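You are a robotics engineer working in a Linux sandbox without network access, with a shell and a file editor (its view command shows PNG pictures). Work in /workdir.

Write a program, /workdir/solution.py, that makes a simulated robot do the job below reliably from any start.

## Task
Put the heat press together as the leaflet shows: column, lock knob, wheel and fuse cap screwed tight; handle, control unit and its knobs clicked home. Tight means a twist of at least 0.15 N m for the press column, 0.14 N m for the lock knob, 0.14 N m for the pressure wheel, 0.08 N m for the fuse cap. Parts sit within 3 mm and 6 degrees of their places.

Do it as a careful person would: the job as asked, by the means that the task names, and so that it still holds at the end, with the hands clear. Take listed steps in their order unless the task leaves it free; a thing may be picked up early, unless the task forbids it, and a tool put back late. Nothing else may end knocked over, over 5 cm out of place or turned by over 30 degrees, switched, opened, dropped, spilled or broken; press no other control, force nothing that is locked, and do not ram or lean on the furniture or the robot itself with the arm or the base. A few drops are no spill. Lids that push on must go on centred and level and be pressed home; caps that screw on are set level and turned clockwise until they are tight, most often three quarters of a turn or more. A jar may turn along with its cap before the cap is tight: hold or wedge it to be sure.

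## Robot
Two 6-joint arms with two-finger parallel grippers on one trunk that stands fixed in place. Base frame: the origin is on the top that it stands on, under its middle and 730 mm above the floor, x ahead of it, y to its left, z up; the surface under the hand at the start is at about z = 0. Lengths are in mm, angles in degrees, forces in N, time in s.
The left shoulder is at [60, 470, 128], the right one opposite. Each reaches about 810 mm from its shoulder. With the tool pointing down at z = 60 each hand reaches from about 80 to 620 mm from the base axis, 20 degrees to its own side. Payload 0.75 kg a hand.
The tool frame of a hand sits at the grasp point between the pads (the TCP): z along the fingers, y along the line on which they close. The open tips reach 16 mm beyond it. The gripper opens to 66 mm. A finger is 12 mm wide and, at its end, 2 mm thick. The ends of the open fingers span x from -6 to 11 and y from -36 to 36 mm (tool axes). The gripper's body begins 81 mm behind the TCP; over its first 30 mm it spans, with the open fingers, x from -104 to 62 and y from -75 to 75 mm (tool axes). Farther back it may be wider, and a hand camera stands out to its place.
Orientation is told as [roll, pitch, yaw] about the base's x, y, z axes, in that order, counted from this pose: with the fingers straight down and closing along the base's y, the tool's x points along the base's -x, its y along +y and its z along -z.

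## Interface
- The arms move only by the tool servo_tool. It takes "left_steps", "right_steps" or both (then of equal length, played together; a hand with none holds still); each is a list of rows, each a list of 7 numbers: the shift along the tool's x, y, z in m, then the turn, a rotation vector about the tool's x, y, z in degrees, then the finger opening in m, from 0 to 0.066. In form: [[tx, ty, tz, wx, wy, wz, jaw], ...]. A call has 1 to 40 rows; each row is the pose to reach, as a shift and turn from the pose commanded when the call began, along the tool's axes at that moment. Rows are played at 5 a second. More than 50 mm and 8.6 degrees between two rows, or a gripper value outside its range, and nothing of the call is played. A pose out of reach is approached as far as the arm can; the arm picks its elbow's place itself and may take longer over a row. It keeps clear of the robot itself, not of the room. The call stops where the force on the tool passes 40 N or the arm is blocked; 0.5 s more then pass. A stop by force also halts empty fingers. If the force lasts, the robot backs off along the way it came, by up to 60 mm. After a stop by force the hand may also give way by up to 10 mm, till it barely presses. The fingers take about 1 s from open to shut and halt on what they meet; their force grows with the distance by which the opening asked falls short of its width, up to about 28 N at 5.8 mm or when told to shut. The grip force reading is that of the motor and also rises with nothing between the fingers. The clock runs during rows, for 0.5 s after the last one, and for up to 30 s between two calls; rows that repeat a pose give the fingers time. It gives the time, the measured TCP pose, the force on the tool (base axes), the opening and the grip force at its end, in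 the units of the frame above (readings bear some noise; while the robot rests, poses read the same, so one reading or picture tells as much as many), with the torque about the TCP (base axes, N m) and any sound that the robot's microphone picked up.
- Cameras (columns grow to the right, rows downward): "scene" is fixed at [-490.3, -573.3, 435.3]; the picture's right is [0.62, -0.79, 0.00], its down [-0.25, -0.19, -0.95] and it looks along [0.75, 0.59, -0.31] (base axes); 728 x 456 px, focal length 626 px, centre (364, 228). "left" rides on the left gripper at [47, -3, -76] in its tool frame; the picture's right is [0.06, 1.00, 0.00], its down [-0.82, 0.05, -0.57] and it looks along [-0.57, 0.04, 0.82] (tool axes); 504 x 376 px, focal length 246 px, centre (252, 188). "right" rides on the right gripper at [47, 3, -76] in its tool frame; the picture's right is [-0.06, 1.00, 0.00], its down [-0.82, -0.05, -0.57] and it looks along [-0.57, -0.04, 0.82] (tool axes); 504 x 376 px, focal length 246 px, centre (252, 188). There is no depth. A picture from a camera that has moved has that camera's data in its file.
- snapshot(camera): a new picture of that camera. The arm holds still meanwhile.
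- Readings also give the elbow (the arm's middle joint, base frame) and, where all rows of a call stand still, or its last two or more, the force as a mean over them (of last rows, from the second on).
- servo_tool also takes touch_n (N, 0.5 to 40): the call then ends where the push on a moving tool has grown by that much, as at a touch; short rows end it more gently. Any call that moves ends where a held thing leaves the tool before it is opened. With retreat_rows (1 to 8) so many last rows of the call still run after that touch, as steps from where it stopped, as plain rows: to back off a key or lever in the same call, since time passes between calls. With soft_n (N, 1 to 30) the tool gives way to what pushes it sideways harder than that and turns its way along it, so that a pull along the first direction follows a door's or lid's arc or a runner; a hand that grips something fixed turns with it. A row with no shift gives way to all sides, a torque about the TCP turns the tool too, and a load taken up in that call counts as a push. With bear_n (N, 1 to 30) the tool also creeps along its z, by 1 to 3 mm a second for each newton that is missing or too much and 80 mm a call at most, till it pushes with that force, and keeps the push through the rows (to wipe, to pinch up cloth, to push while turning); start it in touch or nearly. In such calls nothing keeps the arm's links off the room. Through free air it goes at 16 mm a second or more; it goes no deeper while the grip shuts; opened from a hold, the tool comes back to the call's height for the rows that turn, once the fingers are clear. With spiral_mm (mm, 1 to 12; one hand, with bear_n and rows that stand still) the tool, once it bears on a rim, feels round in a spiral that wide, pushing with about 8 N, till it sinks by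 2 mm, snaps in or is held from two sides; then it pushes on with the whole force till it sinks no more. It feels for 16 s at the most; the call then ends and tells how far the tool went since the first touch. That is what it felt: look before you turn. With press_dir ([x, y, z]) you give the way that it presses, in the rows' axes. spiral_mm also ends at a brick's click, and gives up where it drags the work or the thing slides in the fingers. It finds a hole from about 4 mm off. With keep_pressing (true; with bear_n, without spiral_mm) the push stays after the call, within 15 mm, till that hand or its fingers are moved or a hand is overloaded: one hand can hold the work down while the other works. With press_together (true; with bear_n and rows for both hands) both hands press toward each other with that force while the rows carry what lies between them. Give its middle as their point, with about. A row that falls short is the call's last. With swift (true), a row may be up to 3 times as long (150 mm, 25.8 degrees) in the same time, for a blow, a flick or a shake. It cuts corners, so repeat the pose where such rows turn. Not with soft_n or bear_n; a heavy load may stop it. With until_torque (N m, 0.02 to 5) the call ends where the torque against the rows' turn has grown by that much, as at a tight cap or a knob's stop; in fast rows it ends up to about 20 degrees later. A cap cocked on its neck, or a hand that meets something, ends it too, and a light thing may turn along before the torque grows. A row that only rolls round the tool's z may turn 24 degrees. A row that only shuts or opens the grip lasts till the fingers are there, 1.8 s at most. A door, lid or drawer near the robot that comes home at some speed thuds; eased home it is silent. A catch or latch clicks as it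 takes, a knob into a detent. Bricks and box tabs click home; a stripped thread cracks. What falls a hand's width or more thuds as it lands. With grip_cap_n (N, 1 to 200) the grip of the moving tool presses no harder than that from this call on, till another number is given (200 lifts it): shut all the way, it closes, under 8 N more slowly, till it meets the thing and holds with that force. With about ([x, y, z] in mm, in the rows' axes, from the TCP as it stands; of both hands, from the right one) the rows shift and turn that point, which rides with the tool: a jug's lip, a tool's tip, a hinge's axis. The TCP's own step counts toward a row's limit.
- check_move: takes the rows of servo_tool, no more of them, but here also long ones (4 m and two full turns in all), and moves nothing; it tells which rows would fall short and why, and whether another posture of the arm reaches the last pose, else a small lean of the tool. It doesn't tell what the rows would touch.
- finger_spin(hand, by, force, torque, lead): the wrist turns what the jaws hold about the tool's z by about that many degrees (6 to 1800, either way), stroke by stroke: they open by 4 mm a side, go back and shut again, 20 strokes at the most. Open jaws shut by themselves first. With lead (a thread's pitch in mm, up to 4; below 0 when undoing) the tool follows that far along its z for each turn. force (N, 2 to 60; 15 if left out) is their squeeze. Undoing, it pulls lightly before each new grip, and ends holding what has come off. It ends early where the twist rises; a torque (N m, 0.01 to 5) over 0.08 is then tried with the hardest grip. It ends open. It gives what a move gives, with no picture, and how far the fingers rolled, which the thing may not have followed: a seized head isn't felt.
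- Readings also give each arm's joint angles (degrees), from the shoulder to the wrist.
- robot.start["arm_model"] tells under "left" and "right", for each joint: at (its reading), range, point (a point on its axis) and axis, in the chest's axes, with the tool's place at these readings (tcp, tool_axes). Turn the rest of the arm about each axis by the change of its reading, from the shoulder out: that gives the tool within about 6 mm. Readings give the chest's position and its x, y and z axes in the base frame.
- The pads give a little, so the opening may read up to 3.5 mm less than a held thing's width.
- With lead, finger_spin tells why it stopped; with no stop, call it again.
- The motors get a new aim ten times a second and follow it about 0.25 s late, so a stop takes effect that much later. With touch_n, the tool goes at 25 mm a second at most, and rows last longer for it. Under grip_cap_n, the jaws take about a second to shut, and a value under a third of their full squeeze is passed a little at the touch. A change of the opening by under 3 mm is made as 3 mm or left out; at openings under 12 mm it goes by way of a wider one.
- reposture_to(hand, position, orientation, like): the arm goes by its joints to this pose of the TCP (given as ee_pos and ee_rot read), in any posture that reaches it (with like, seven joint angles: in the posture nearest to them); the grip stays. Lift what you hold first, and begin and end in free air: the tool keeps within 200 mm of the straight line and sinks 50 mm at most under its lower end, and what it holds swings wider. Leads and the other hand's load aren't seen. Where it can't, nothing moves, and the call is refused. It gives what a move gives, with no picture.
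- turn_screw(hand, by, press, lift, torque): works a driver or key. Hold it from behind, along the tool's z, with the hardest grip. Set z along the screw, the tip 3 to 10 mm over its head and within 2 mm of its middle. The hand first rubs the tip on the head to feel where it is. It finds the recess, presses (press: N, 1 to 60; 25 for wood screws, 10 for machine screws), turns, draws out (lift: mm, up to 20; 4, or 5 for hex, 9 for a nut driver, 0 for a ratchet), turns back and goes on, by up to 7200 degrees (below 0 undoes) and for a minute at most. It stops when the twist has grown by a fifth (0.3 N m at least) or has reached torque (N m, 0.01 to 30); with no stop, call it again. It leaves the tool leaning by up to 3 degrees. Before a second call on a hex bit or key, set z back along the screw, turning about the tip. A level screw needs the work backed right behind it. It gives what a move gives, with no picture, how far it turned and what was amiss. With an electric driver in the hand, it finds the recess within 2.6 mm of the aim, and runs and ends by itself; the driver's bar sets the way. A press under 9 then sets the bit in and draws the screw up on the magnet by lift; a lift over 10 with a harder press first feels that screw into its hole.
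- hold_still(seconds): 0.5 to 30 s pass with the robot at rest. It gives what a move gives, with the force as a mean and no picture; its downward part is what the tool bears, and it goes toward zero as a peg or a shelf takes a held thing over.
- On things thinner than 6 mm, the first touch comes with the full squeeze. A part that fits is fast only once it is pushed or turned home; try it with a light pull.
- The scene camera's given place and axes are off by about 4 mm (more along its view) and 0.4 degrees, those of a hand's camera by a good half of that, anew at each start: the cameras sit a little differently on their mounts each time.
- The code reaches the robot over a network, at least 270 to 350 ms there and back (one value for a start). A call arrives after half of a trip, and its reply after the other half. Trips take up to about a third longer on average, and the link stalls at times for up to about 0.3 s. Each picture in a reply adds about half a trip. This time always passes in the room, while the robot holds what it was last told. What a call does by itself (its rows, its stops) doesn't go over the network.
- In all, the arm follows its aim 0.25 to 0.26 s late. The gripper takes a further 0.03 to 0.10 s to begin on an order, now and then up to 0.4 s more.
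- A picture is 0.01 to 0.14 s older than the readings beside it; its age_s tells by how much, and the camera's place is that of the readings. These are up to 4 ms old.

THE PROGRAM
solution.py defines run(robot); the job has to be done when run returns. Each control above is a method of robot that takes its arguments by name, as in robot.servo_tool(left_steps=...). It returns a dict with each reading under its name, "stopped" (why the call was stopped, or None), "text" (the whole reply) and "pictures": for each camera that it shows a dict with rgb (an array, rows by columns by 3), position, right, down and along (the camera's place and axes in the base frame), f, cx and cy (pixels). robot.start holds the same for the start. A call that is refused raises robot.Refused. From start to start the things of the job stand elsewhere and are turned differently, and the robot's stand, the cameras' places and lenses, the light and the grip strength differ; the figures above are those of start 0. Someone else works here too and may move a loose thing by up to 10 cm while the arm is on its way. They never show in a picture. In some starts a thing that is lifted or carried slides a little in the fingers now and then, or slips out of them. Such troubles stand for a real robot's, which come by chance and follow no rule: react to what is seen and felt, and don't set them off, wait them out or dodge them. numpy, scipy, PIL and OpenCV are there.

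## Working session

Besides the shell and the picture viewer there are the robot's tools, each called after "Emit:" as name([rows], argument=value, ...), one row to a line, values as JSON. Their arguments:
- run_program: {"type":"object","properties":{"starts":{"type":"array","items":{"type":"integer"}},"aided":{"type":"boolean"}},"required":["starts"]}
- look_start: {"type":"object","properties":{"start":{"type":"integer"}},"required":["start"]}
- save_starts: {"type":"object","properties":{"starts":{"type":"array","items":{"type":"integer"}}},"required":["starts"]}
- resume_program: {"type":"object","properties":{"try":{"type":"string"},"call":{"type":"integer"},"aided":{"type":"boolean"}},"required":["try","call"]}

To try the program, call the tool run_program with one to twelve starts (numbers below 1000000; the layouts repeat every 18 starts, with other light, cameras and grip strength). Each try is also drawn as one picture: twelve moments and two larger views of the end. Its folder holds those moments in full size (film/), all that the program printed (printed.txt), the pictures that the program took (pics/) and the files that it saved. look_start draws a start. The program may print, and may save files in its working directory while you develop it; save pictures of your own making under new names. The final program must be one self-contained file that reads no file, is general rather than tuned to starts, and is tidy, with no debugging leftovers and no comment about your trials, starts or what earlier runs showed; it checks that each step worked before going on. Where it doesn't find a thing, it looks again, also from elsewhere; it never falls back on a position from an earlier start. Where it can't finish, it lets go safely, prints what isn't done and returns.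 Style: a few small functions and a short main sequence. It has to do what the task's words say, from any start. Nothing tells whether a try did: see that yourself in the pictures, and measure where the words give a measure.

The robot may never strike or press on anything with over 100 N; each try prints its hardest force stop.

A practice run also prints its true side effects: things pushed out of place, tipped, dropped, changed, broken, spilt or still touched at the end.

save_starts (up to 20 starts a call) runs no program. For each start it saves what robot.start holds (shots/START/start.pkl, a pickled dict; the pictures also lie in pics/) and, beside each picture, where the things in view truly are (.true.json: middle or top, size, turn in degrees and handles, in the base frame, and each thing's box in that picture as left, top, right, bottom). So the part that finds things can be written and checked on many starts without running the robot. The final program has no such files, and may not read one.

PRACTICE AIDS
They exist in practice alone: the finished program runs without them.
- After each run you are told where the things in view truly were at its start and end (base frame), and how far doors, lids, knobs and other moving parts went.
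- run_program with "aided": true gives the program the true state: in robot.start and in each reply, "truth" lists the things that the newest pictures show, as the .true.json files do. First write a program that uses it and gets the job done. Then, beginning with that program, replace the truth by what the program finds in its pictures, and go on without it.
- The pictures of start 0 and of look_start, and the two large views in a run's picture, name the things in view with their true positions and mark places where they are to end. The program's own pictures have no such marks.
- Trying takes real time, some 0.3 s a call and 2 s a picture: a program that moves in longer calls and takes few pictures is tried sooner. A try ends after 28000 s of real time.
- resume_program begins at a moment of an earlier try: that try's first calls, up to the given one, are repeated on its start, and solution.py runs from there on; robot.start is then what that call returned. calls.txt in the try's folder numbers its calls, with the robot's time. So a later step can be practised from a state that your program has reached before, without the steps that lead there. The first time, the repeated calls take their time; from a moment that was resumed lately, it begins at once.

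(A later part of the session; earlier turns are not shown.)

```bash
cd /workdir && cat src/h_work* src/j_main*
```

```text
# ---------------------------------------------------------------- taking and leaving parts

def sight_load(scene, hand, view):
    """Measures how the held part sits in the fingers, where it may have slid down or swung."""
    part, others, grasp = hand.load, scene.placed(), pose(-PAD_POINT) @ hand.grasp
    lever = np.array([to_twist(inverse(grasp) @ from_twist(step) @ grasp) for step in np.eye(6)]).T

    def attempt(play=.2, drop=0., swung=0.):
        guess = shift(z=-drop) @ view.tool @ pose(PAD_POINT) @ turn(y=swung) @ grasp
        doubt = lever @ spread((play, .5, .75 * play, .7, 4 if swung else 1.5, .5)) @ lever.T
        return fit(view, part.shape, guess, doubt + spread((0, 0, drop / 10, 0, 0, 0), guess), others)

    def merit(moved):       # a picture shows height poorly, so a change of it needs strong evidence
        change = abs((moved.pose - view.tool @ hand.grasp)[2, 3])
        return moved.good * (moved.quality - .1 - min(.04 * change, .3))

    if not hand.grips(part):
        raise Trouble(f"the {part.name} is not between the fingers")
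    if part is PAD:     # the grip squashes its outline
        return
    result, moved = attempt(), [attempt(1.2), attempt(drop=2.5), attempt(drop=5)]
    if part.size.max() > 60 and result.quality < .75:
        moved += [attempt(drop=drop) for drop in np.arange(10, part.top[2] - part.hold + 8, 5)]
        moved += [attempt(swung=angle) for angle in (-9, 9)]
    if merit(best := max(moved, key=merit)) > max(result.quality, 0):
        P("   SLID", result.quality, best.quality)  #D
        result = best
    seen(scene, view, part, view.tool @ hand.grasp, result, "load")  #D
    if result.good:
        hand.grasp = inverse(view.tool) @ result.pose


def take_hold(scene, part, plan):
    """Closes the fingers on a part, after a last look at where it is. Gives its pose in the tool."""
    hand, to_tool = plan.hand, inverse(scene.poses[part]) @ plan.source @ inverse(plan.grasp)
    hand.jaw = part.opening
    travel(scene, hand, shift(z=headroom(part, plan.source)) @ scene.poses[part] @ to_tool)
    if not scene.sight(hand.look(), part).good:
        raise Trouble(f"the {part.name} is not where it was")
    tool = scene.poses[part] @ to_tool
    hand.hover(shift(z=headroom(part, plan.source) - 14) @ tool, 0, PAD_POINT, 1.2)
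    if hand.line(shift(z=3) @ tool, pace=3) or (hand.tool - tool)[2, 3] > 8:
        hand.shunned.append(hand.q)
        raise Trouble(f"the fingers do not get down round the {part.name}")
    hand.settle(apply(tool, PAD_POINT), PAD_POINT, .8)
    hand.dip((hand.tool - tool)[2, 3])
    scene.sight(hand.look(), part)
    P("   at grasp", to_twist(inverse(scene.poses[part] @ to_tool) @ hand.tool))  #D
    hand.set_jaw(0, grip_cap_n=part.squeeze)
    P("   width", hand.width)  #D
    if not hand.grips(part):
        raise Trouble(f"the fingers missed the {part.name}")
    miss = to_twist(inverse(hand.tool @ pose(PAD_POINT)) @ scene.poses[part] @ to_tool @ pose(PAD_POINT))
    centred = from_twist(miss * (1, 0, 1, 0, 1, 0))     # the fingers square the part between them
    return pose(PAD_POINT) @ centred @ pose(-PAD_POINT) @ plan.grasp


def pick(scene, part, plan):
    hand = plan.hand
    hand.grasp, hand.load = take_hold(scene, part, plan), part
    if part in scene.in_stand:
        scene.fixtures.append((part.stand, scene.poses[part]))
        scene.in_stand.remove(part)
    hand.source = hand.tool @ hand.grasp
    del scene.poses[part]
    hand.line(shift(z=30) @ hand.tool, pace=8)
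    sight_load(scene, hand, hand.look())


def lower(scene, hand, goal, start, end):
    """Lowers the load from a height above a pose to another, and tells at which height it stuck."""
    part = hand.load
    reach = .3 * part.size[0] * part.long
    ends, mouth = [(-reach, 0, 0), (reach, 0, 0)], ARM_HOLE * (part is ARM)

    def height():
        if part.long:       # a long part swings in the fingers if one of its ends catches
            sight_load(scene, hand, hand.look())
        return (apply(hand.tool @ hand.grasp, [*ends, mouth]) - apply(goal, [*ends, mouth]))[:, 2].max()

    hand.hover(shift(z=start) @ goal @ inverse(hand.grasp), 6, apply(hand.grasp, mouth), .35)
    slack = 2.2 if part is ARM else 3
    wanted = max(start - 2 * slack, end)
    hand.dip((apply(hand.tool @ hand.grasp, mouth) - apply(goal, mouth))[2] - wanted)
    reached = height()
    P("   dipped to %.1f/%.1f" % (reached, wanted), apply(hand.tool @ hand.grasp, mouth) - apply(goal, mouth))  #D
    while reached < wanted + slack and wanted > end and not hand.clicked:
        wanted, slack = max(wanted - 8, end), 5
        hand.line(shift(z=wanted) @ goal @ inverse(hand.grasp), pace=3)
        reached = height()
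    return reached


def feel_in(scene, hand, from_seat, level, end):
    """Lowers the load past a level at which it may catch, feeling round the sighted place."""
    part, bottom = hand.load, max(end, 0)
    deep_enough = bottom + np.clip(.4 * (level - bottom), 1.6, 8)
    for attempt in range(9):
        view = hand.look()
        sight_load(scene, hand, view)
        for guide in part.bearers[::-1]:
            scene.sight(view, guide)
        aside = pose(rotation(137.5 * attempt * UP)[0] * .6 * attempt ** .5)
        level = min(lower(scene, hand, aside @ scene.seat(part) @ from_seat, level, end), level + 2)
        P("   peck", attempt, "stuck at %.1f" % level, (hand.tool @ hand.grasp - scene.seat(part))[:3, 3], hand.force)  #D
        if level < deep_enough or hand.clicked:
            return
        hand.dip(-6)
    raise Trouble(f"the {part.name} does not go into its place")


def gauge(scene, hand, goal, level):
    """Stands the load beside its hole for a moment, to feel how far it reaches below the fingers."""
    felt = lower(scene, hand, shift(*10 * hand.tool[:2, 1]) @ goal, level, -4)
    P("   gauged", felt - level)  #D
    hand.grasp = inverse(hand.tool) @ shift(z=level - felt) @ hand.tool @ hand.grasp
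    hand.dip(-6)


def insert(scene, hand, goal):
    """Puts the load on its carrier."""
    part, level = hand.load, hand.load.entry - hand.load.rest
    from_seat = inverse(scene.seat(part)) @ goal
    for angle in (60, -60) if part in (PLATEN, UNIT) else ():       # held square, these hide the base
        askance = shift(z=level + 50) @ goal @ turn(z=angle) @ inverse(hand.grasp)
        if stance_cost(hand, Relief(scene), askance, hand_points(hand.width), 0) < GRAZING:
            travel(scene, hand, askance)
            scene.sight(hand.look(), BASE)
    travel(scene, hand, shift(z=level + 18) @ scene.seat(part) @ from_seat @ inverse(hand.grasp))
    if part is COLUMN:      # it sinks so little into its hole
        gauge(scene, hand, goal, level)
    if part is ARM:
        feel_in(scene, hand, from_seat, level, COLUMN_SHOULDER + 6)
    feel_in(scene, hand, from_seat, COLUMN_SHOULDER if part is ARM else level, -4)


def set_down(scene, hand, goal):
    travel(scene, hand, shift(z=25) @ goal @ inverse(hand.grasp))
    sight_load(scene, hand, hand.look())
    lower(scene, hand, goal, 0, -4)


def let_go(scene, hand, part):
    """Opens the fingers and takes them up clear of the part."""
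    if hand.load:
        scene.put(part, hand.tool @ hand.grasp, (1, 1, 1.5, 1, 1, .1 if part.turns > 4 else 1))
    hand.load = None
    hand.set_jaw(part.opening)
    hand.line(shift(z=headroom(part, scene.poses[part])) @ hand.tool, pace=15)


# ---------------------------------------------------------------- fastening

def press_home(scene, part):
    """Presses on top of a part with the closed fingertips till it clicks or goes no deeper."""
    hand, tool = plan_press(scene, part)
    P("   press", hand.side, "lean %.0f" % angle_between(tool[:3, 2], -UP))  #D
    hand.jaw, hand.clicks, from_seat = 0, 0, inverse(scene.seat(part)) @ tool
    travel(scene, hand, shift(z=part.rest + 25) @ tool)
    scene.sight(hand.look(), part.carrier)
    tool = scene.seat(part) @ from_seat
    for most in (32, 10) if part is FUSE else (32,):     # a light second touch shows that the tips didn't slip off
        hand.hover(shift(z=part.rest + 5) @ tool, 0, FINGERTIP, .6)
        hand.push(FINGERTIP, apply(tool, FINGERTIP) - (1 if part is FUSE else 4) * UP, most)
    P("   home", hand.clicked, (hand.tool - tool)[2, 3])  #D
    home = hand.clicked or (hand.tool - tool)[2, 3] < 2.5
    hand.line(shift(z=25) @ hand.tool)
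    if not home:
        hand.shunned.append(hand.q)
        raise Trouble(f"the {part.name} does not go home")
    scene.poses[part][2, 3] = scene.seat(part)[2, 3]
    scene.fast.add(part)


def resistance(twists):
    """The last twists that were read, less the wrist's own friction."""
    return np.array(twists[-4:]) - np.clip(np.median(twists), .03, .08)


def screw_tight(scene, part):
    """Turns a part clockwise, stroke by stroke, till the fingers slip on it."""
    hand, grasp, headings = plan_strokes(scene, part)
    P("   strokes", hand.side, angle_between(grasp[:3, 2], -UP).round(), len(headings) * 7)  #D

    def tool(angle):
        return pose(scene.poses[part][:3, 3]) @ turn(z=angle) @ inverse(grasp)

    def turn_to(angles, bear):
        hand.follow([hand.posture(tool(angle)) for angle in angles], rest=1, bear=bear)

    hand.jaw, hand.clicks, twists = part.opening, 0, [0.]
    travel(scene, hand, shift(z=headroom(part, scene.poses[part])) @ tool(headings[0]))
    hand.hover(tool(headings[0]), 8, PAD_POINT, .8)
    for _ in range(int((part.rest / part.pitch + 3) * 360 / np.ptp(headings)) + 1):
        hand.settle(apply(tool(headings[0]), PAD_POINT), PAD_POINT, .6)
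        if abs(above := (hand.tool - tool(headings[0]))[2, 3]) > 1:
            hand.dip(above)
        hand.set_jaw(0, grip_cap_n=part.squeeze)
        if not hand.grips(part):
            raise Trouble(f"the fingers missed the {part.name}")
        ahead = headings[1:]
        while ahead:
            count = 1 if resistance(twists)[-2:].max() > .09 else 6
            angles, ahead = ahead[:count], ahead[count:]
            scene.poses[part][2, 3] -= np.clip(scene.miss(part)[2], 0, part.pitch * 7 * len(angles) / 360)
            turn_to(angles, 7 if part.carrier.pressed else 3)
            twists.append(-hand.torque @ hand.tool[:3, 2])
            twisting(hand, not ahead)  #D
            if (resistance(twists) > .09).sum() > 2 and resistance(twists).max() > part.twist + .02:
                twisting(hand, True)  #D
                scene.fast.add(part)
                let_go(scene, hand, part)
                if hand.clicks < 0:
                    press_home(scene, part.carrier)
                return
        hand.set_jaw(part.opening)
        turn_to(headings[-2::-1], 0)
    raise Trouble(f"the {part.name} does not get tight")


def square_head(scene):
    """Swings the arm and the head back over the platen, by the wheel, as often as they are off."""
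    for _ in range(4):
        inspect(scene, HEAD, ARM, WHEEL, BASE)
        miss = scene.miss(HEAD)
        P("   head miss", miss)  #D
        if norm(miss[:2]) < 1.5 and abs(miss[5]) < 2.5:
            return
        plan = best_of(sum(stances(scene, Relief(scene, but=WHEEL), WHEEL, scene.poses[WHEEL]), []))
        hand, seat = plan.hand, scene.seat(HEAD)
        if plan.cost > BLOCKED:
            break
        take_hold(scene, WHEEL, plan)
        tool = seat @ turn(z=-miss[5]) @ shift(*-miss[:2]) @ inverse(seat) @ hand.tool
        hand.line(tool, pace=1.5)
        hand.settle(apply(tool, PAD_POINT), PAD_POINT, .5)
        let_go(scene, hand, WHEEL)
        scene.disturb()
    raise Trouble("the heater head does not come square over the platen")


# ---------------------------------------------------------------- the job

def bring(scene, part):
    """Takes a part to its seat, changing hands or grip on the way if need be."""
    for _ in range(4):
        find(scene, part)
        plan, final = plan_move(scene, part)
        hand = plan.hand
        P("#####", part.name, hand.side, "cost %.0f lean %.0f" % (plan.cost, angle_between(plan.grasp[:3, 2], -UP)), final or plan.goal[:3, 3])  #D
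        pick(scene, part, plan)
        hand.clicks = 0
        (insert if final else set_down)(scene, hand, plan.goal)
        if final and part.pressed:      # the fuse only as far as the fingers can follow it
            height, force = (10, 19) if part is FUSE else (-4, 32)
            hand.push(apply(hand.grasp, part.hold * UP), apply(scene.seat(part), (part.hold + height) * UP), force)
        let_go(scene, hand, part)
        if final:
            scene.fitted.append(part)
            scene.fast |= {part} if part.pressed and hand.clicked else set()
            return
    raise Trouble(f"no grip brings the {part.name} to its place")


def check_seated(scene, part, height):
    """Looks whether a part is in its place, or no more than so high above it."""
    scene.disturb()
    scene.loosen(part, spread((.1, .1, 1.5, .1, .1, .1)))
    there, miss = inspect(scene, part, *part.bearers), scene.miss(part)
    P("   seated?", there, miss, tstr(_robot[0], part.name), tmiss(part))  #D
    if not there or norm(miss[:2]) > 3.5 or miss[2] > height + 3 or norm(miss[3:]) > 6:
        if part not in scene.fast:
            scene.fitted.remove(part)
        raise Trouble(f"the {part.name} does not sit in its place")
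    middle, along = apply(scene.poses[part], part.top / 2), scene.poses[part][:3, 0]
    scene.put(part, pose(middle - part.top / 2) @ turn(z=heading(along)), (.6, .6, .5, .4, .4, .5))


def install(scene, part):
    """Puts a part in its place and makes it fast there."""
    if part not in scene.fitted:
        bring(scene, part)
    if part is FUSE:        # in its holder it can be felt, but not seen
        return press_home(scene, part)
    if (part.pressed or part.twist) and part not in scene.fast:
        check_seated(scene, part, part.rest)
        (press_home if part.pressed else screw_tight)(scene, part)
    check_seated(scene, part, 0)


def back_off(scene):
    """Puts down what is held, and takes the hands up and away."""
    for hand in scene.hands:
        if hand.load and not hand.grips(hand.load):
            hand.load = None
        if not hand.load and norm((hand.tool - PARKED[hand.side])[:3, 3]) < 50:
            continue
        if not hand.load:
            hand.set_jaw(hand.width + 10)
        if within_range(hand.posture(shift(z=40) @ hand.tool)):
            hand.line(shift(z=40) @ hand.tool)
        if part := hand.load:
            set_down(scene, hand, hand.source)
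            let_go(scene, hand, part)
        park(scene, hand)


def persist(scene, step, *arguments):
    """Tries a step up to five times."""
    for hand in scene.hands:
        hand.shunned = []
    for attempt in range(5):
        try:
            if attempt:
                back_off(scene)
            return step(scene, *arguments)
        except Trouble as trouble:
            P("!!!!! TROUBLE", _robot[0].n, trouble)  #D
            if attempt == 4:
                raise


def run(robot):
    scene, to_do = Scene(robot), list(LEAFLET_ORDER)
    try:
        persist(scene, find_all)
        for part in LEAFLET_ORDER:
            persist(scene, install, part)
            to_do.remove(part)
            if part in (LOCK, CAP):
                persist(scene, square_head)
    except Trouble as trouble:
        print(f"Gave up: {trouble}. Not fitted: {', '.join(part.name for part in to_do) or 'nothing'}.")
    with suppress(Trouble):
        persist(scene, back_off)
```

```bash
cd /workdir && cat src/b_shape* src/c_parts* src/f_scene*
```

```text
# ---------------------------------------------------------------- shapes

COLOURS = {"pale": (190, 190, 190), "teal": (50, 135, 142), "black": (50, 50, 53),
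           "hole": (20, 35, 38), "red": (190, 68, 60), "blue": (55, 92, 180),
           "orange": (225, 135, 55), "gold": (160, 130, 45), "wood": (185, 148, 100),
           "yellow": (225, 185, 70), "metal": (170, 170, 175), "white": (215, 212, 205),
           "mirror": (np.nan,) * 3}
CIRCLE = 1.005 * np.array([(np.cos(a), np.sin(a)) for a in np.arange(24) * np.pi / 12]) / 2
SQUARE = np.array([(1, 1), (-1, 1), (-1, -1), (1, -1)]) / 2


@dataclass(eq=False)
class Solid:
    """A convex solid between a lower and an upper outline."""
    colour: str
    lower: np.ndarray
    upper: np.ndarray

    def __post_init__(self):
        lower, upper, count = self.lower, self.upper, len(self.lower)
        next_lower, next_upper = np.roll(lower, -1, 0), np.roll(upper, -1, 0)
        sides = unit(np.cross(next_lower - lower, upper - lower))
        self.normals = np.vstack([sides, UP, -UP])
        self.offsets = np.r_[(sides * lower).sum(1), upper[0, 2], -lower[0, 2]]
        self.corners = np.vstack([lower, upper])
        self.centre = self.corners.mean(0)
        self.radius = norm(self.corners - self.centre, axis=1).max()
        up, sharp = np.tile(UP, (count, 1)), np.ones(count)
        # An edge is its two ends, the normals of its two faces and whether it is a crease.
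        self.edges = np.c_[upper, next_upper, sides, up, sharp]
        if upper[0, 2] - lower[0, 2] > .5:
            self.edges = np.vstack([
                self.edges, np.c_[lower, next_lower, sides, -up, sharp],
                np.c_[lower, upper, sides, np.roll(sides, 1, 0), sharp * (count == 4)]])


def prism(colour, outline, z0, z1, at=(0, 0), top=None):
    rings = (outline, z0), (outline if top is None else top, z1)
    return Solid(colour, *(np.c_[np.add(ring, at), np.full(len(ring), z)] for ring, z in rings))


def box(colour, length, width, z0, z1, at=(0, 0)):
    return prism(colour, SQUARE * (length, width), z0, z1, at)


def drum(colour, diameter, z0, z1, at=(0, 0), top=None):
    return prism(colour, CIRCLE * diameter, z0, z1, at, CIRCLE * (top or diameter))


def rim(colour, length, width, wall, z0, z1, at=(0, 0)):
    x, y = at
    return [solid for k in (-.5, .5) for solid in (
        box(colour, wall, width, z0, z1, (x + k * (length - wall), y)),
        box(colour, length, wall, z0, z1, (x, y + k * (width - wall))))]


def finger(side, opening):
    def outline(x0, x1, y0, y1):
        return (np.array([(x1, y1), (x0, y1), (x0, y0), (x1, y0)]) * (1, side))[::side]
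    return prism("black", outline(-14.4, 17.4, 3.87, 19.2), -25, 14.25, (0, side * opening / 2),
                 top=outline(-.3, 9.7, -.06, 1.46))


# ---------------------------------------------------------------- the kit

@dataclass(eq=False)
class Part:
    """A part stands on z = 0 of its own frame and is gripped across its y."""
    name: str
    shape: list
    carrier: "Part" = None      # the part that gives it its place
    seat: np.ndarray = None     # that place, in the carrier's frame
    entry: float = 0.           # how far above the seat it meets the carrier
    rest: float = 0.            # how far above the seat it is first let go
    width: float = 0.           # between the fingers
    hold: float = 0.            # height of the grip
    weight: float = 0.          # N
    squeeze: float = 200.       # N that the grip may have
    turns: int = 24             # in how many ways round its z it looks the same
    reversible: bool = False    # whether it is the same end for end
    pitch: float = 0.           # of its thread
    twist: float = 0.           # N m that make it tight
    pressed: bool = False
    stand: tuple = ()           # the wooden block that it comes in

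    def __post_init__(self):
        self.corners = np.vstack([solid.corners for solid in self.shape])
        self.size = np.ptp(self.corners, axis=0)
        self.long = self.size[0] > 60
        self.top = UP * self.corners[:, 2].max()
        edges = np.vstack([solid.edges for solid in self.shape])
        points = np.linspace(edges[:, :3], edges[:, 3:6], 30).reshape(-1, 3)
        self.cloud = points[np.unique(points // 6, axis=0, return_index=True)[1]]
        self.bearers = [self.carrier, *self.carrier.bearers] if self.carrier else []
        self.opening = min(self.width + 10, 66)
        self.spins = [turn(z=360 * k / self.turns) for k in range(self.turns)]
        self.spins += [pose(self.top) @ turn(y=180) @ spin for spin in self.spins if self.reversible]


def bore(diameter, z=0.):
    return drum("hole", diameter, z - .05, z)


def dial(colour, x):
    return [drum(colour, 30.9, 46.6, 46.65, (x, 0)), drum("white", 25.1, 46.6, 46.7, (x, 0)),
            drum("metal", 5.9, 46.6, 56.5, (x, 0))]


ARM_OUTLINE = np.array([(75, 14.2), (66, 20), (-66, 20), (-75, 14.2)])
ARROW = np.array([(46.7, 0), (32.4, 8.2), (32.4, -8.2)])
BOSS, POST, SOCKET = (-40, 65), (-40, -45), (78.6, -10)
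ARM_HOLE = np.array([55., 0, 0])        # for the column
COLUMN_SHOULDER = 27.       # how far above its seat the press arm meets the column's full width

BASE = Part("base", [
    box("teal", 239.1, 209.2, 6.5, 12.4), drum("teal", 41.8, 12.4, 44.4, BOSS),
    drum("hole", 14.7, 44.4, 44.45, BOSS), box("teal", 69.2, 39.3, 12.4, 42.5, POST),
    box("metal", 49, 22.4, 42.5, 48.2, POST), *rim("black", 63.2, 117.5, 3, 12.4, 20, SOCKET)],
    turns=1)
COLUMN = Part("press column", [
    drum("mirror", 14, 0, 12), drum("mirror", 23.7, 12, 115), drum("mirror", 23.7, 115, 116.5, top=21),
    drum("black", 21, 116.5, 116.55), drum("mirror", 7.8, 116.5, 131.2)],
    BASE, shift(*BOSS, 33.4), entry=11, rest=8, width=24, hold=100, weight=2, pitch=2, twist=.15,
    stand=(box("wood", 40.3, 40.3, -2, 11.8),))
TUBE = Part("spacer tube", [drum("black", 34.9, .5, 78.5)],
            COLUMN, shift(z=11.6), entry=119, width=35, hold=62, weight=.7, reversible=True)
PLATEN = Part("lower platen", [
    box("mirror", 119.2, 55.5, .5, 15.85), box("metal", 119.2, 55.5, 15.85, 15.9),
    *rim("metal", 119.2, 55.5, 2.6, 15.9, 18.5),
    *(box("black", .05, 50.3, 15.9, 18.45, (x, 0)) for x in (-56.97, 56.97))],
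    BASE, shift(*POST, 40.3), entry=8.5, width=56, hold=12, weight=2, turns=2)
PAD = Part("silicone pad", [box("red", 112.9, 48.9, .7, 10.8)],
           BASE, shift(*POST, 56), entry=3.5, width=49, hold=12, weight=.5, squeeze=8, turns=2)
HEAD = Part("heater head", [
    box("black", 114, 53.9, .7, 4), box("black", 111.7, 50.2, 4, 29), box("mirror", 12, 12, 29, 82),
    drum("mirror", 7, 82, 96.7), prism("yellow", ARROW, 29, 29.05), prism("yellow", -ARROW, 29, 29.05)],
    BASE, shift(*POST, 68), entry=8, width=12, hold=66, weight=2, turns=2)
SPRING = Part("coil spring", [drum("gold", 23.9, .7, 23)],
              HEAD, shift(z=30), entry=67, width=24, hold=14, reversible=True)
ARM = Part("press arm", [
    prism("teal", np.vstack([ARM_OUTLINE, -ARM_OUTLINE]), .5, 26), drum("hole", 10.1, 26, 26.05),
    drum("hole", 24.3, 26, 26.05, (55, 0)), box("hole", 12.4, 12.4, 26, 26.05, (-55, 0))],
    BASE, shift(-40, 10, 124) @ turn(z=90), entry=41, width=40, hold=14, weight=2, turns=1)
WHEEL = Part("pressure wheel", [drum("orange", 18, 0, 7), drum("orange", 45.2, 7, 20.8), bore(7.5)],
             ARM, shift(-55, 0, 26), entry=15, rest=5, width=46, hold=15, pitch=1.25, twist=.14)
LOCK = Part("lock knob", [
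    drum("black", 18, 0, 7.5), drum("black", 31.5, 7.5, 19.8), drum("black", 28.2, 19.8, 21.9)],
    ARM, shift(55, 0, 26.5), entry=15, rest=7.5, width=32, hold=15, pitch=1.25, twist=.14)
ROD = Part("handle rod", [drum("mirror", 9.8, 0, 84.5)],
           ARM, shift(z=8), entry=18, rest=1, width=10, hold=66, pressed=True, reversible=True,
           stand=(box("wood", 30.2, 30.2, 0, 20.4),))
GRIP = Part("handle grip", [
    drum("black", 23.9, 0, 20), drum("black", 23.9, 20, 39, top=26.7), drum("black", 26.7, 39, 43.5, top=26.1),
    drum("black", 26.1, 43.5, 45.7, top=20.5), bore(9.5)],
    ROD, shift(z=65), entry=20, rest=1, width=24, hold=17, pressed=True)
UNIT = Part("control unit", [
    box("white", 110.4, 56.3, .5, 46.6), *dial("red", -36), *dial("blue", 2),
    drum("gold", 13.4, 46.6, 52, (38.1, 0)), drum("hole", 7.8, 52, 52.05, (38.1, 0))],
    BASE, shift(*SOCKET, 13) @ turn(z=90), entry=7.5, rest=1, width=56, hold=32, weight=1.5,
    turns=1, pressed=True)
FUSE = Part("fuse", [drum("mirror", 6, 0, 32)],
            UNIT, shift(38.1, 0, 22), entry=30, rest=24.5, width=6, hold=28, pressed=True,
            reversible=True, stand=(box("wood", 24.2, 24.2, 0, 12.4),))
TIME_KNOB = Part("time knob", [drum("blue", 21.5, .6, 15.4), bore(6.4, .6)],
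                 UNIT, shift(2, 0, 47), entry=10, rest=1, width=22, hold=11, pressed=True)
HEAT_KNOB = Part("heat knob", [drum("red", 21.5, .6, 15.4), bore(6.4, .6)],
                 UNIT, shift(-36, 0, 47), entry=10, rest=1, width=22, hold=11, pressed=True)
CAP = Part("fuse cap", [drum("black", 20.4, .6, 13.4)],
           UNIT, shift(38.1, 0, 47), entry=6.5, rest=2, width=21, hold=10.5, pitch=1.25, twist=.08)
LEAFLET_ORDER = [COLUMN, TUBE, PLATEN, PAD, HEAD, SPRING, ARM, WHEEL, LOCK, ROD, GRIP, UNIT, FUSE,
                 TIME_KNOB, HEAT_KNOB, CAP]
TRAYS = [Part("tray", [box("pale", 320, 260, 0, 5), *rim("white", 320, 260, 4, 5, 22)], turns=2)
         for _ in range(2)]
PARTS = [BASE, *LEAFLET_ORDER, *TRAYS]

# What the hands keep away from: the wall and the robot's own feet, and the leaflet behind the base.
ROOM = [box("pale", 1200, 100, 0, 900, (300, -675)), drum("black", 110, 0, 700)] + [
    drum("black", diameter, 0, height, at[:2])
    for at in SHOULDER.values() for diameter, height in ((220, 30), (130, 150))]
LEAFLET = [box("pale", 24, 500, 0, 34 * (k + 1), (531 + 24 * k, 0)) for k in range(8)]


# ---------------------------------------------------------------- where things are

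SIGHT_SIGMAS = (.25, .25, .4, .2, .2, .15)


class Scene:
    """The parts' poses and the arms' errors, kept together in one Kalman filter."""

    def __init__(self, robot):
        self.hands = left, right = [Hand(robot, side) for side in SIGN]
        left.other, right.other = right, left
        self.poses, self.fixtures, self.fitted = {}, [(ROOM, np.eye(4))], [BASE]
        self.in_stand, self.fast = {part for part in PARTS if part.stand}, set()
        self.slots = {hand: 18 * k + np.arange(18) for k, hand in enumerate(self.hands)}
        self.slots.update({part: 36 + 6 * k + np.arange(6) for k, part in enumerate(PARTS)})
        self.covariance = np.diag(np.r_[ERROR_SIGMAS, ERROR_SIGMAS, np.zeros(6 * len(PARTS))] ** 2)

    def shape(self, part):
        return part.shape + list(part.stand) * (part in self.in_stand)

    def placed(self, but=None):
        return self.fixtures + [(self.shape(part), frame)
                                for part, frame in self.poses.items() if part is not but]

    def loosen(self, thing, covariance):
        self.covariance[np.ix_(self.slots[thing], self.slots[thing])] += covariance

    def put(self, part, frame, sigmas):
        """Takes a part to be at a pose, whatever was known of it before."""
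        self.poses[part] = frame
        self.covariance[self.slots[part]] = self.covariance[:, self.slots[part]] = 0
        self.loosen(part, spread(sigmas, frame))

    def shake(self, parts, pivot, sigmas):
        """Allows for the parts having slid and turned about the pivot as one."""
        effect = np.zeros((len(self.covariance), 3))
        for part in parts:
            frame = self.poses[part]
            moves = np.vstack([np.eye(6)[:2], np.r_[np.cross(UP, frame[:3, 3] - pivot) * RAD, UP]])
            effect[self.slots[part]] = (moves @ np.kron(np.eye(2), frame[:3, :3])).T * sigmas
        self.covariance += effect @ effect.T

    def disturb(self):
        """After a touch the press may have slid on the table, and its arm swung on the column."""
        self.shake(self.fitted, self.poses[BASE][:3, 3], (1.5, 1.5, .7))
        if ARM in self.fitted:
            swinging = [part for part in (HEAD, SPRING, ARM, WHEEL, ROD, GRIP) if part in self.fitted]
            self.shake(swinging, self.poses[COLUMN][:3, 3], (.2, .2, 3))
            self.shake([HEAD], self.poses[HEAD][:3, 3], (.3, .3, 3))
        elif HEAD in self.fitted:
            self.shake([HEAD], self.poses[HEAD][:3, 3], (1.5, 1.5, 1))

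    def seat(self, part):
        """Where a part belongs, going by where the parts that carry it are now."""
        frame = self.poses[part.carrier] @ part.seat
        place, along = frame[:3, 3], frame[:3, 0]
        if part is ARM:
            column, post = (apply(self.poses[each], each.top - 15 * UP)[:2] for each in (COLUMN, HEAD))
            along = unit(column - post)
            place = np.r_[column - ARM_HOLE[0] * along, place[2]]
        return pose(place) @ turn(z=heading(along))

    def miss(self, part):
        """The twist from a part's seat to where it is."""
        frame = inverse(self.seat(part)) @ self.poses[part]
        spin = turn(z=-heading(frame[:3, 0])) if part.turns > 4 else \
            max(part.spins, key=lambda spin: np.trace(frame @ spin))
        return to_twist(frame @ spin)

    def correct(self, jacobian, doubt, guess, result):
        """Spreads what a fit found over all that is estimated."""
        gain = np.linalg.solve(doubt, jacobian @ self.covariance).T
        step = gain @ to_twist(inverse(guess) @ result.pose)
        left = np.linalg.inv(np.linalg.inv(doubt) + result.information)
        self.covariance -= gain @ (doubt - left) @ gain.T
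        self.covariance = (self.covariance + self.covariance.T) / 2
        for hand in self.hands:
            hand.errors = hand.errors + step[self.slots[hand]]
        for part, frame in self.poses.items():
            self.poses[part] = frame @ from_twist(step[self.slots[part]])

    def sight_fingers(self, view):
        """Fixes the camera's place on the gripper from where the picture shows the fingertips."""
        hand, tool = view.hand, view.tool
        view.hidden[:] = 1
        view.hidden[90:215, 100:-100] = 0
        jacobian = np.zeros((6, len(self.covariance)))
        jacobian[:, self.slots[hand][12:]] = -hand.error_jacobian(view.q, tool)[:, 12:]
        doubt = jacobian @ self.covariance @ jacobian.T + spread((.3, .3, .4, .2, .2, .2))
        fingers = [finger(side, view.opening) for side in (1, -1)]
        result = max((fit(view, fingers, pose(depth * view.camera[:3, 2]) @ tool, doubt) for depth in range(-8, 9, 4)),
                     key=lambda each: each.quality)
        if result.quality > .8:
            self.correct(jacobian, doubt, tool, result)
        view.hidden = view.finger_mask()

    def sight(self, view, part, learn=True):
        """Looks for a part near where it should be and, if it is there, learns from that."""
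        hand, guess = view.hand, self.poses[part]
        jacobian = np.zeros((6, len(self.covariance)))
        jacobian[:, self.slots[part]] = np.eye(6)
        jacobian[:, self.slots[hand]] = -hand.error_jacobian(view.q, guess)
        eye = (inverse(guess) @ view.camera)[:3, 3]
        depth = np.r_[eye * norm(eye) * .6 / (view.focal * part.size[0]), 0, 0, 0]
        doubt = jacobian @ self.covariance @ jacobian.T + spread(SIGHT_SIGMAS) + np.outer(depth, depth)
        others = self.placed(but=part)
        if hand.load:
            others.append((hand.load.shape, view.tool @ hand.grasp))
        result = fit(view, self.shape(part), guess, doubt, others)
        if result.good and learn:
            self.correct(jacobian, doubt, guess, result)
        if learn: seen(self, view, part, guess, result)  #D
        return result
```

```bash
cd /workdir && cat src/g_plan*
```

```text
# ---------------------------------------------------------------- keeping clear

BLOCKED = 1000.
GRAZING = 150.
# What it costs to come within so many cells of a thing and so many mm below its top.
MARGINS, DEPTHS, MARGIN_COSTS = (0, 0, 1, 3, 7), np.c_[[13, 0, 0, 0, 0]], np.array([BLOCKED, GRAZING, 30, 5, 1.5])
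OWN_SPACE = [(at[:2], 118, 155) for at in SHOULDER.values()] + [(np.zeros(2), 85, 900)]
PARKED = {side: shift(300, at[1], 260) @ TOOL_DOWN for side, at in SHOULDER.items()}


class Relief:
    """How high things stand on each cell of 2 mm, and within a few margins round it."""

    def __init__(self, scene, but=None):
        self.heights = np.zeros((900, 550), np.float32)
        hulls = [apply(frame, solid.corners) for shape, frame in scene.placed(but) for solid in shape]
        for hull in sorted(hulls, key=lambda hull: hull[:, 2].max()):
            outline, top = cv2.convexHull(self.cells(hull)), hull[:, 2].max()
            cv2.fillConvexPoly(self.heights, outline, top)
            if top > 80 and cv2.contourArea(outline) < 25:      # a spike could slip between points
                cv2.polylines(self.heights, [outline], True, top, 3)
        self.layers = np.array([
            cv2.dilate(self.heights, cv2.getStructuringElement(cv2.MORPH_ELLIPSE, (2 * k + 1,) * 2))
            for k in MARGINS])

    @staticmethod
    def cells(points):
        return np.clip((points[:, :2] + (200, 900)) / 2, 0, (549, 899)).round().astype(np.int32)

    def under(self, points):
        x, y = self.cells(points).T
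        return self.heights[y, x]

    def cost(self, points):
        """Nothing for points in the open, BLOCKED and more if any is deep in a thing."""
        x, y = self.cells(points).T
        inside = (self.layers[:, y, x] > points[:, 2] + DEPTHS).sum(1)
        return MARGIN_COSTS @ ((inside > 0) + inside / 20)


def lattice(*axes):
    return np.array(list(product(*axes)), float)


GRIPPER_BODY = np.vstack([
    lattice(np.linspace(-32, 32, 7), np.linspace(-78, 78, 16), (-76, -95, -112)),
    lattice(np.linspace(-110, -40, 8), np.linspace(-28, 28, 6), (-74, -100, -140)),
    lattice(np.linspace(36, 70, 4), np.linspace(-22, 22, 5), (-62, -85, -105)),
    lattice(np.linspace(-38, 38, 5), np.linspace(-38, 38, 5), range(-130, -231, -20))])
FOREARM_BODY = lattice((-28, 28), np.linspace(-28, 28, 4), range(0, 281, 20))
ELBOW_BODY = lattice([-130], (-45, 45), [310])


def hand_points(*openings):
    """Points all over the hand, in the tool's frame, with the fingers at each of the openings."""
    x, y, z, opening = lattice(np.linspace(0, 1, 5), (0, .5, 1), (0, .08, .17, .3, .45, .6, .8, 1), openings).T
    blade = np.c_[-3 - 23 * z + x * (14 + 38 * z), opening / 2 + 7 * z + y * (2 + 28 * z), 15 - 78 * z]
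    return np.vstack([blade, blade * (1, -1, 1), GRIPPER_BODY])


def arm_points(hand, q, points):
    """Where points of the hand, and the links behind it, are in a posture."""
    frames = hand.frames(q)
    return np.vstack([apply(frames[-1], points), apply(frames[2], FOREARM_BODY), apply(frames[1], ELBOW_BODY)])


def crowding(points):
    """How far points reach into the space that the robot may keep free round its feet and its mast."""
    return max(((radius - norm(points[:, :2] - at, axis=1)) * (points[:, 2] < height)).max(initial=0)
               for at, radius, height in OWN_SPACE)


def raised(hand, q, height):
    """The posture with the hand so much higher, and drawn in if the arm is too short for that."""
    frames = joint_frames(hand.side, q)
    wrist = frames[4, :3, 3] - SHOULDER[hand.side]
    top = min(wrist[2] + height, max(wrist[2], 520))
    share = min(np.sqrt(max(585, norm(wrist)) ** 2 - top ** 2) / norm(wrist[:2]), 1)
    return np.clip(joint_angles(hand.side, pose(np.r_[share * wrist[:2], top] - wrist) @ frames[-1]), *JOINT_RANGE)


def swing(scene, hand, tool):
    """Swings the hand to a pose, raised and turned into the open on the way as far as things call for."""
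    relief, goal, points = Relief(scene), hand.posture(tool), hand_points(max(hand.width, hand.jaw))
    if hand.load:
        points = np.vstack([points, apply(hand.grasp, hand.load.cloud)])

    def risk(start, end):
        swept = [arm_points(hand, q, points) for q in hand.between(start, end, 15)]
        return sum(relief.cost(each) + .05 * relief.cost(each - 15 * UP) + crowding(each) for each in swept)

    def ways_out(q):
        for height in (0, 30, 70, 120, 190, 280):
            top = raised(hand, q, height)
            turned = np.r_[np.clip(top[0], 10, 60), top[1:]]
            yield (cost := risk(q, top) + height / 50), [q, top]
            if turned[0] != top[0]:
                yield cost + risk(top, turned) + 2, [q, top, turned]
            if cost > GRAZING and height > 30:
                low, aslant = raised(hand, q, 30), (top + turned) / 2
                yield risk(q, low) + risk(low, aslant) + height / 50, [q, low, aslant]

    routes = [(up + down, out, back) for (up, out), (down, back) in product(ways_out(hand.q), ways_out(goal))]
    least = np.inf
    for cost, out, back in sorted(routes, key=lambda route: route[0]):
        if cost < least and cost + (crossing := risk(out[-1], back[-1])) < least:
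            least, danger, stops = cost + crossing, crossing, out + back[::-1]
    if least > 100: P("   travel risk", least, danger)  #D
    if danger > BLOCKED or not within_range(goal):
        hand.shunned += [hand.q, goal]
        raise Trouble(f"the {hand.side} hand has no free way")
    scene.loosen(hand, np.diag(DRIFT_SIGMAS ** 2))
    if hand.follow([q for leg in zip(stops, stops[1:]) for q in hand.between(*leg)] or [goal]):
        hand.shunned.append(goal)
        raise Trouble(f"the {hand.side} hand was stopped on its way")


def park(scene, hand):
    if norm((hand.tool - PARKED[hand.side])[:3, 3]) > 50:
        swing(scene, hand, PARKED[hand.side])


def travel(scene, hand, tool):
    """Takes one hand to a pose, once the other is out of its way."""
    park(scene, hand.other)
    swing(scene, hand, tool)


# ---------------------------------------------------------------- choosing grasps and views

DETOUR_COST = 70.
SIGHT_LINE = rotation((0, -17, 0))[:, 2]


@dataclass(order=True)
class Plan:
    """A hand, a part's pose in its tool frame, and the part's poses where it is taken and left."""
    cost: float
    hand: Hand = field(compare=False)
    grasp: np.ndarray = field(compare=False)
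    source: np.ndarray = field(compare=False)
    goal: np.ndarray = field(compare=False, default=None)
    checks: tuple = field(compare=False, default=())        # what the robot has yet to agree to


def best_of(plans):
    """The cheapest plan that the robot agrees to."""
    usable = sorted(plan for plan in plans if plan.cost < BLOCKED)
    return next((plan for plan in usable if all(check() for check in plan.checks)), Plan(np.inf, None, None, None))


def grasps(part, leans):
    """A part's poses in the frame of a tool that leans from its axis, each with how far off its middle that grips."""
    sides = (0, 90) if part is HEAD else (0, 180) if part.turns == 1 else (0,)
    offsets = (0, -25, 25) if part.long and part is not HEAD else (0,)
    return [(inverse(shift(offset, 0, part.hold + 2 * abs(np.sin(lean * RAD))) @ turn(z=side) @ turn(y=-lean)
                     @ TOOL_DOWN @ pose(-PAD_POINT)), abs(offset))
            for offset, side, lean in product(offsets, sides, leans)]


def headroom(part, frame):
    """How far the hand must rise from its grip to be clear of a part."""
    return apply(frame, part.corners)[:, 2].max() - apply(frame, part.hold * UP)[2] + 25


def stance_cost(hand, relief, tool, points, rise):
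    """How awkward it is for the hand to come down to a pose from so far above it."""
    if tool[2, 2] > .1 or abs(tool[2, 1]) > .45 or not comfortable(low := hand.posture(tool)):
        return np.inf
    high = hand.posture(shift(z=rise) @ tool)
    if not comfortable(high) or np.abs(high - low).max() > 60:
        return np.inf
    body = np.vstack([arm_points(hand, low, points), arm_points(hand, high, points[:0])])
    by_mast = low[0] > 70 and relief.cost(arm_points(hand, raised(hand, low, 180), points)) > GRAZING
    setbacks = by_mast + sum(np.abs(high - q).max() < 25 for q in hand.shunned)
    return (relief.cost(body) + crowding(body) / 3 + angle_between(tool[:3, 2], -UP) / 2 + 50 * setbacks
            + 100 * abs(tool[2, 1]) + abs(low[3]) / 8 + abs(low[5]) / 30 + max(55 - high[2], 0) / 2)


def stances(scene, relief, part, frame, rise=0, cants=(0,)):
    """For each hand and grasp, the best few ways round to handle a part at this pose."""
    points, rise = hand_points(part.opening, part.width + 4), max(rise, headroom(part, frame))
    spins = [spin @ shift(z=part.hold) @ turn(x=cant) @ shift(z=-part.hold) for spin in part.spins for cant in cants]

    def allowed(hand, tool):
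        nearest = min((at - tool[:2, 3] for at, _, _ in OWN_SPACE), key=norm)
        tools = [shift(*5 * unit(nearest), z) @ tool for z in (rise, rise / 2, -3)]
        return not crowding(apply(tool, points)) or hand.allows(tools, part.opening)

    def stance(hand, grasp, offset, spun):
        tool = spun @ inverse(grasp)
        return Plan(stance_cost(hand, relief, tool, points, rise) + 6 * offset, hand, grasp, spun,
                    checks=(cache(partial(allowed, hand, tool)),))

    return [sorted(stance(hand, *each, frame @ spin) for spin in spins)[:4]
            for hand in scene.hands for each in grasps(part, range(-130, 131, 10))]


def link(takes, leaves, care):
    """The best move between two poses, from their stances; care weighs the second one."""
    return best_of(Plan(take.cost + care * leave.cost, take.hand, take.grasp, take.source, leave.source,
                        take.checks + leave.checks)
                   for ways in zip(takes, leaves) for take, leave in product(*ways))


def attitudes(part):
    """The ways in which a part may rest on a level surface, upright first."""
    sides = [turn(y=90)] if part.turns > 4 else [turn(x=90), turn(x=-90)][:3 - part.turns]
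    lying = [side @ pose(-part.top / 2) for side in sides]
    return [np.eye(4)] + [shift(z=-apply(each, part.corners)[:, 2].min()) @ each for each in lying]


def resting_places(relief, part, frame):
    """Free level places for a part, upright or lying as it does, that are nearest to both arms."""
    spots = sorted(lattice(range(100, 480, 15), range(-270, 271, 15), [0]),
                   key=lambda spot: max(norm(spot - at) for at in SHOULDER.values()) + max(170 - norm(spot), 0))
    rests = [(np.eye(4), yaw) for yaw in range(0, 360 // part.turns, 30)]
    if frame[2, 2] < .5:
        lying = max(attitudes(part), key=lambda attitude: attitude[2, :3] @ frame[2, :3])
        rests += [(lying, yaw) for yaw in range(0, 360, 60)]
    for attitude, yaw in rests:
        reaches, taken = np.ptp(apply(attitude, part.corners), axis=0)[:2] / 2 + 12, []
        footprint = lattice(*(np.linspace(-reach, reach, int(reach)) for reach in reaches), [0])
        for spot in spots:
            if len(taken) < 4 and all(norm(spot - other) > 70 for other in taken):
                ground = relief.under(apply(pose(spot) @ turn(z=yaw), footprint))
                if np.ptp(ground) < 1 and ground[0] < 15:
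                    taken.append(spot)
                    yield pose(spot + ground[0] * UP) @ turn(z=yaw) @ attitude


def plan_move(scene, part):
    """The next move of a part, and whether that ends at its seat rather than at a change of grip."""
    relief = Relief(scene, but=part)
    takes = stances(scene, relief, part, scene.poses[part], cants=(0, -7, 7) if part is PLATEN else (0,))
    fits = stances(scene, relief, part, shift(z=part.rest) @ scene.seat(part), part.entry - part.rest + 18)
    best = direct = link(takes, fits, 2)
    if direct.cost > DETOUR_COST + 40:
        for place in resting_places(relief, part, scene.poses[part]):
            rests = stances(scene, relief, part, place)
            detour = link(takes, rests, 1)
            detour.cost += link(rests, fits, 2).cost + DETOUR_COST
            best = min(best, detour)
    if best.cost > BLOCKED:
        raise Trouble(f"neither hand can take the {part.name} to its place")
    return best, best is direct


def plan_strokes(scene, part):
    """The hand, grasp and run of headings that allow the longest clockwise stroke on a part."""
    plans, relief, points = [], Relief(scene, but=part), hand_points(part.opening)
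    axis = pose(scene.seat(part)[:3, 3])
    for hand, (grasp, _) in product(scene.hands, grasps(part, range(0, 50, 10))):
        headings = heading(axis[:3, 3] - SHOULDER[hand.side]) + np.arange(161, -162, -7)
        for free, run in groupby(headings, lambda angle: GRAZING > stance_cost(
                hand, relief, axis @ turn(z=angle) @ inverse(grasp), points, headroom(part, axis))):
            run = list(run)
            plans.append((free * len(run) / (20 + angle_between(grasp[:3, 2], -UP)), hand, grasp, run))
    merit, *plan = max(plans, key=lambda plan: plan[0])
    if not merit:
        raise Trouble(f"neither hand can turn the {part.name}")
    return plan


def plan_press(scene, part):
    """The hand and the pose in which its closed fingertips stand best on top of a part."""
    relief, points = Relief(scene, but=part), hand_points(0)
    spot = (20, 18 * (CAP in scene.fitted), 47) if part is UNIT else part.top
    top = pose(apply(scene.seat(part), spot))
    tools = [top @ turn(z=angle) @ turn(y=-lean) @ TOOL_DOWN @ pose(-FINGERTIP)
             for angle, lean in product(range(0, 360, 15), range(0, 60, 10))]
    plan = min(Plan(stance_cost(hand, relief, tool, points, part.rest + 25), hand, None, tool)
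               for hand, tool in product(scene.hands, tools))
    if plan.cost > BLOCKED:
        raise Trouble(f"neither hand can press the {part.name}")
    return plan.hand, plan.source


def facing(hand, target, distance, lean, spin, roll=0):
    """The tool's pose in which its camera has the target in view, in front of the fingers."""
    return (pose(target) @ turn(z=heading(target - SHOULDER[hand.side])) @ turn(y=-lean) @ turn(x=roll)
            @ turn(z=spin) @ TOOL_DOWN @ pose(-hand.mount[:3, 3] - distance * SIGHT_LINE))


def viewpoints(scene, target, distance):
    """Stances from which a hand's camera sees the target from different sides, the handiest first."""
    plans, relief, points = [], Relief(scene), hand_points(66)
    for hand, lean, spin, roll in product(scene.hands, (-40, -20, 0, 20, 40, 55), range(-150, 151, 30), (0, 20)):
        tool = facing(hand, target, distance, lean, spin, roll * SIGN[hand.side])
        sunk = apply(tool, points) - 15 * UP
        cost = stance_cost(hand, relief, tool, points, 0) + relief.cost(sunk) + 10 * crowding(sunk) + roll
        plans.append(Plan(cost + np.abs(hand.posture(tool) - hand.q).sum() / 12, hand, None, tool))
    used = []
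    for plan in sorted(plans):
        along = plan.source[:3, :3] @ SIGHT_LINE
        if plan.cost < GRAZING + 30 and all(angle_between(along, other) > 20 for other in used):
            used.append(along)
            yield plan.hand, plan.source
```

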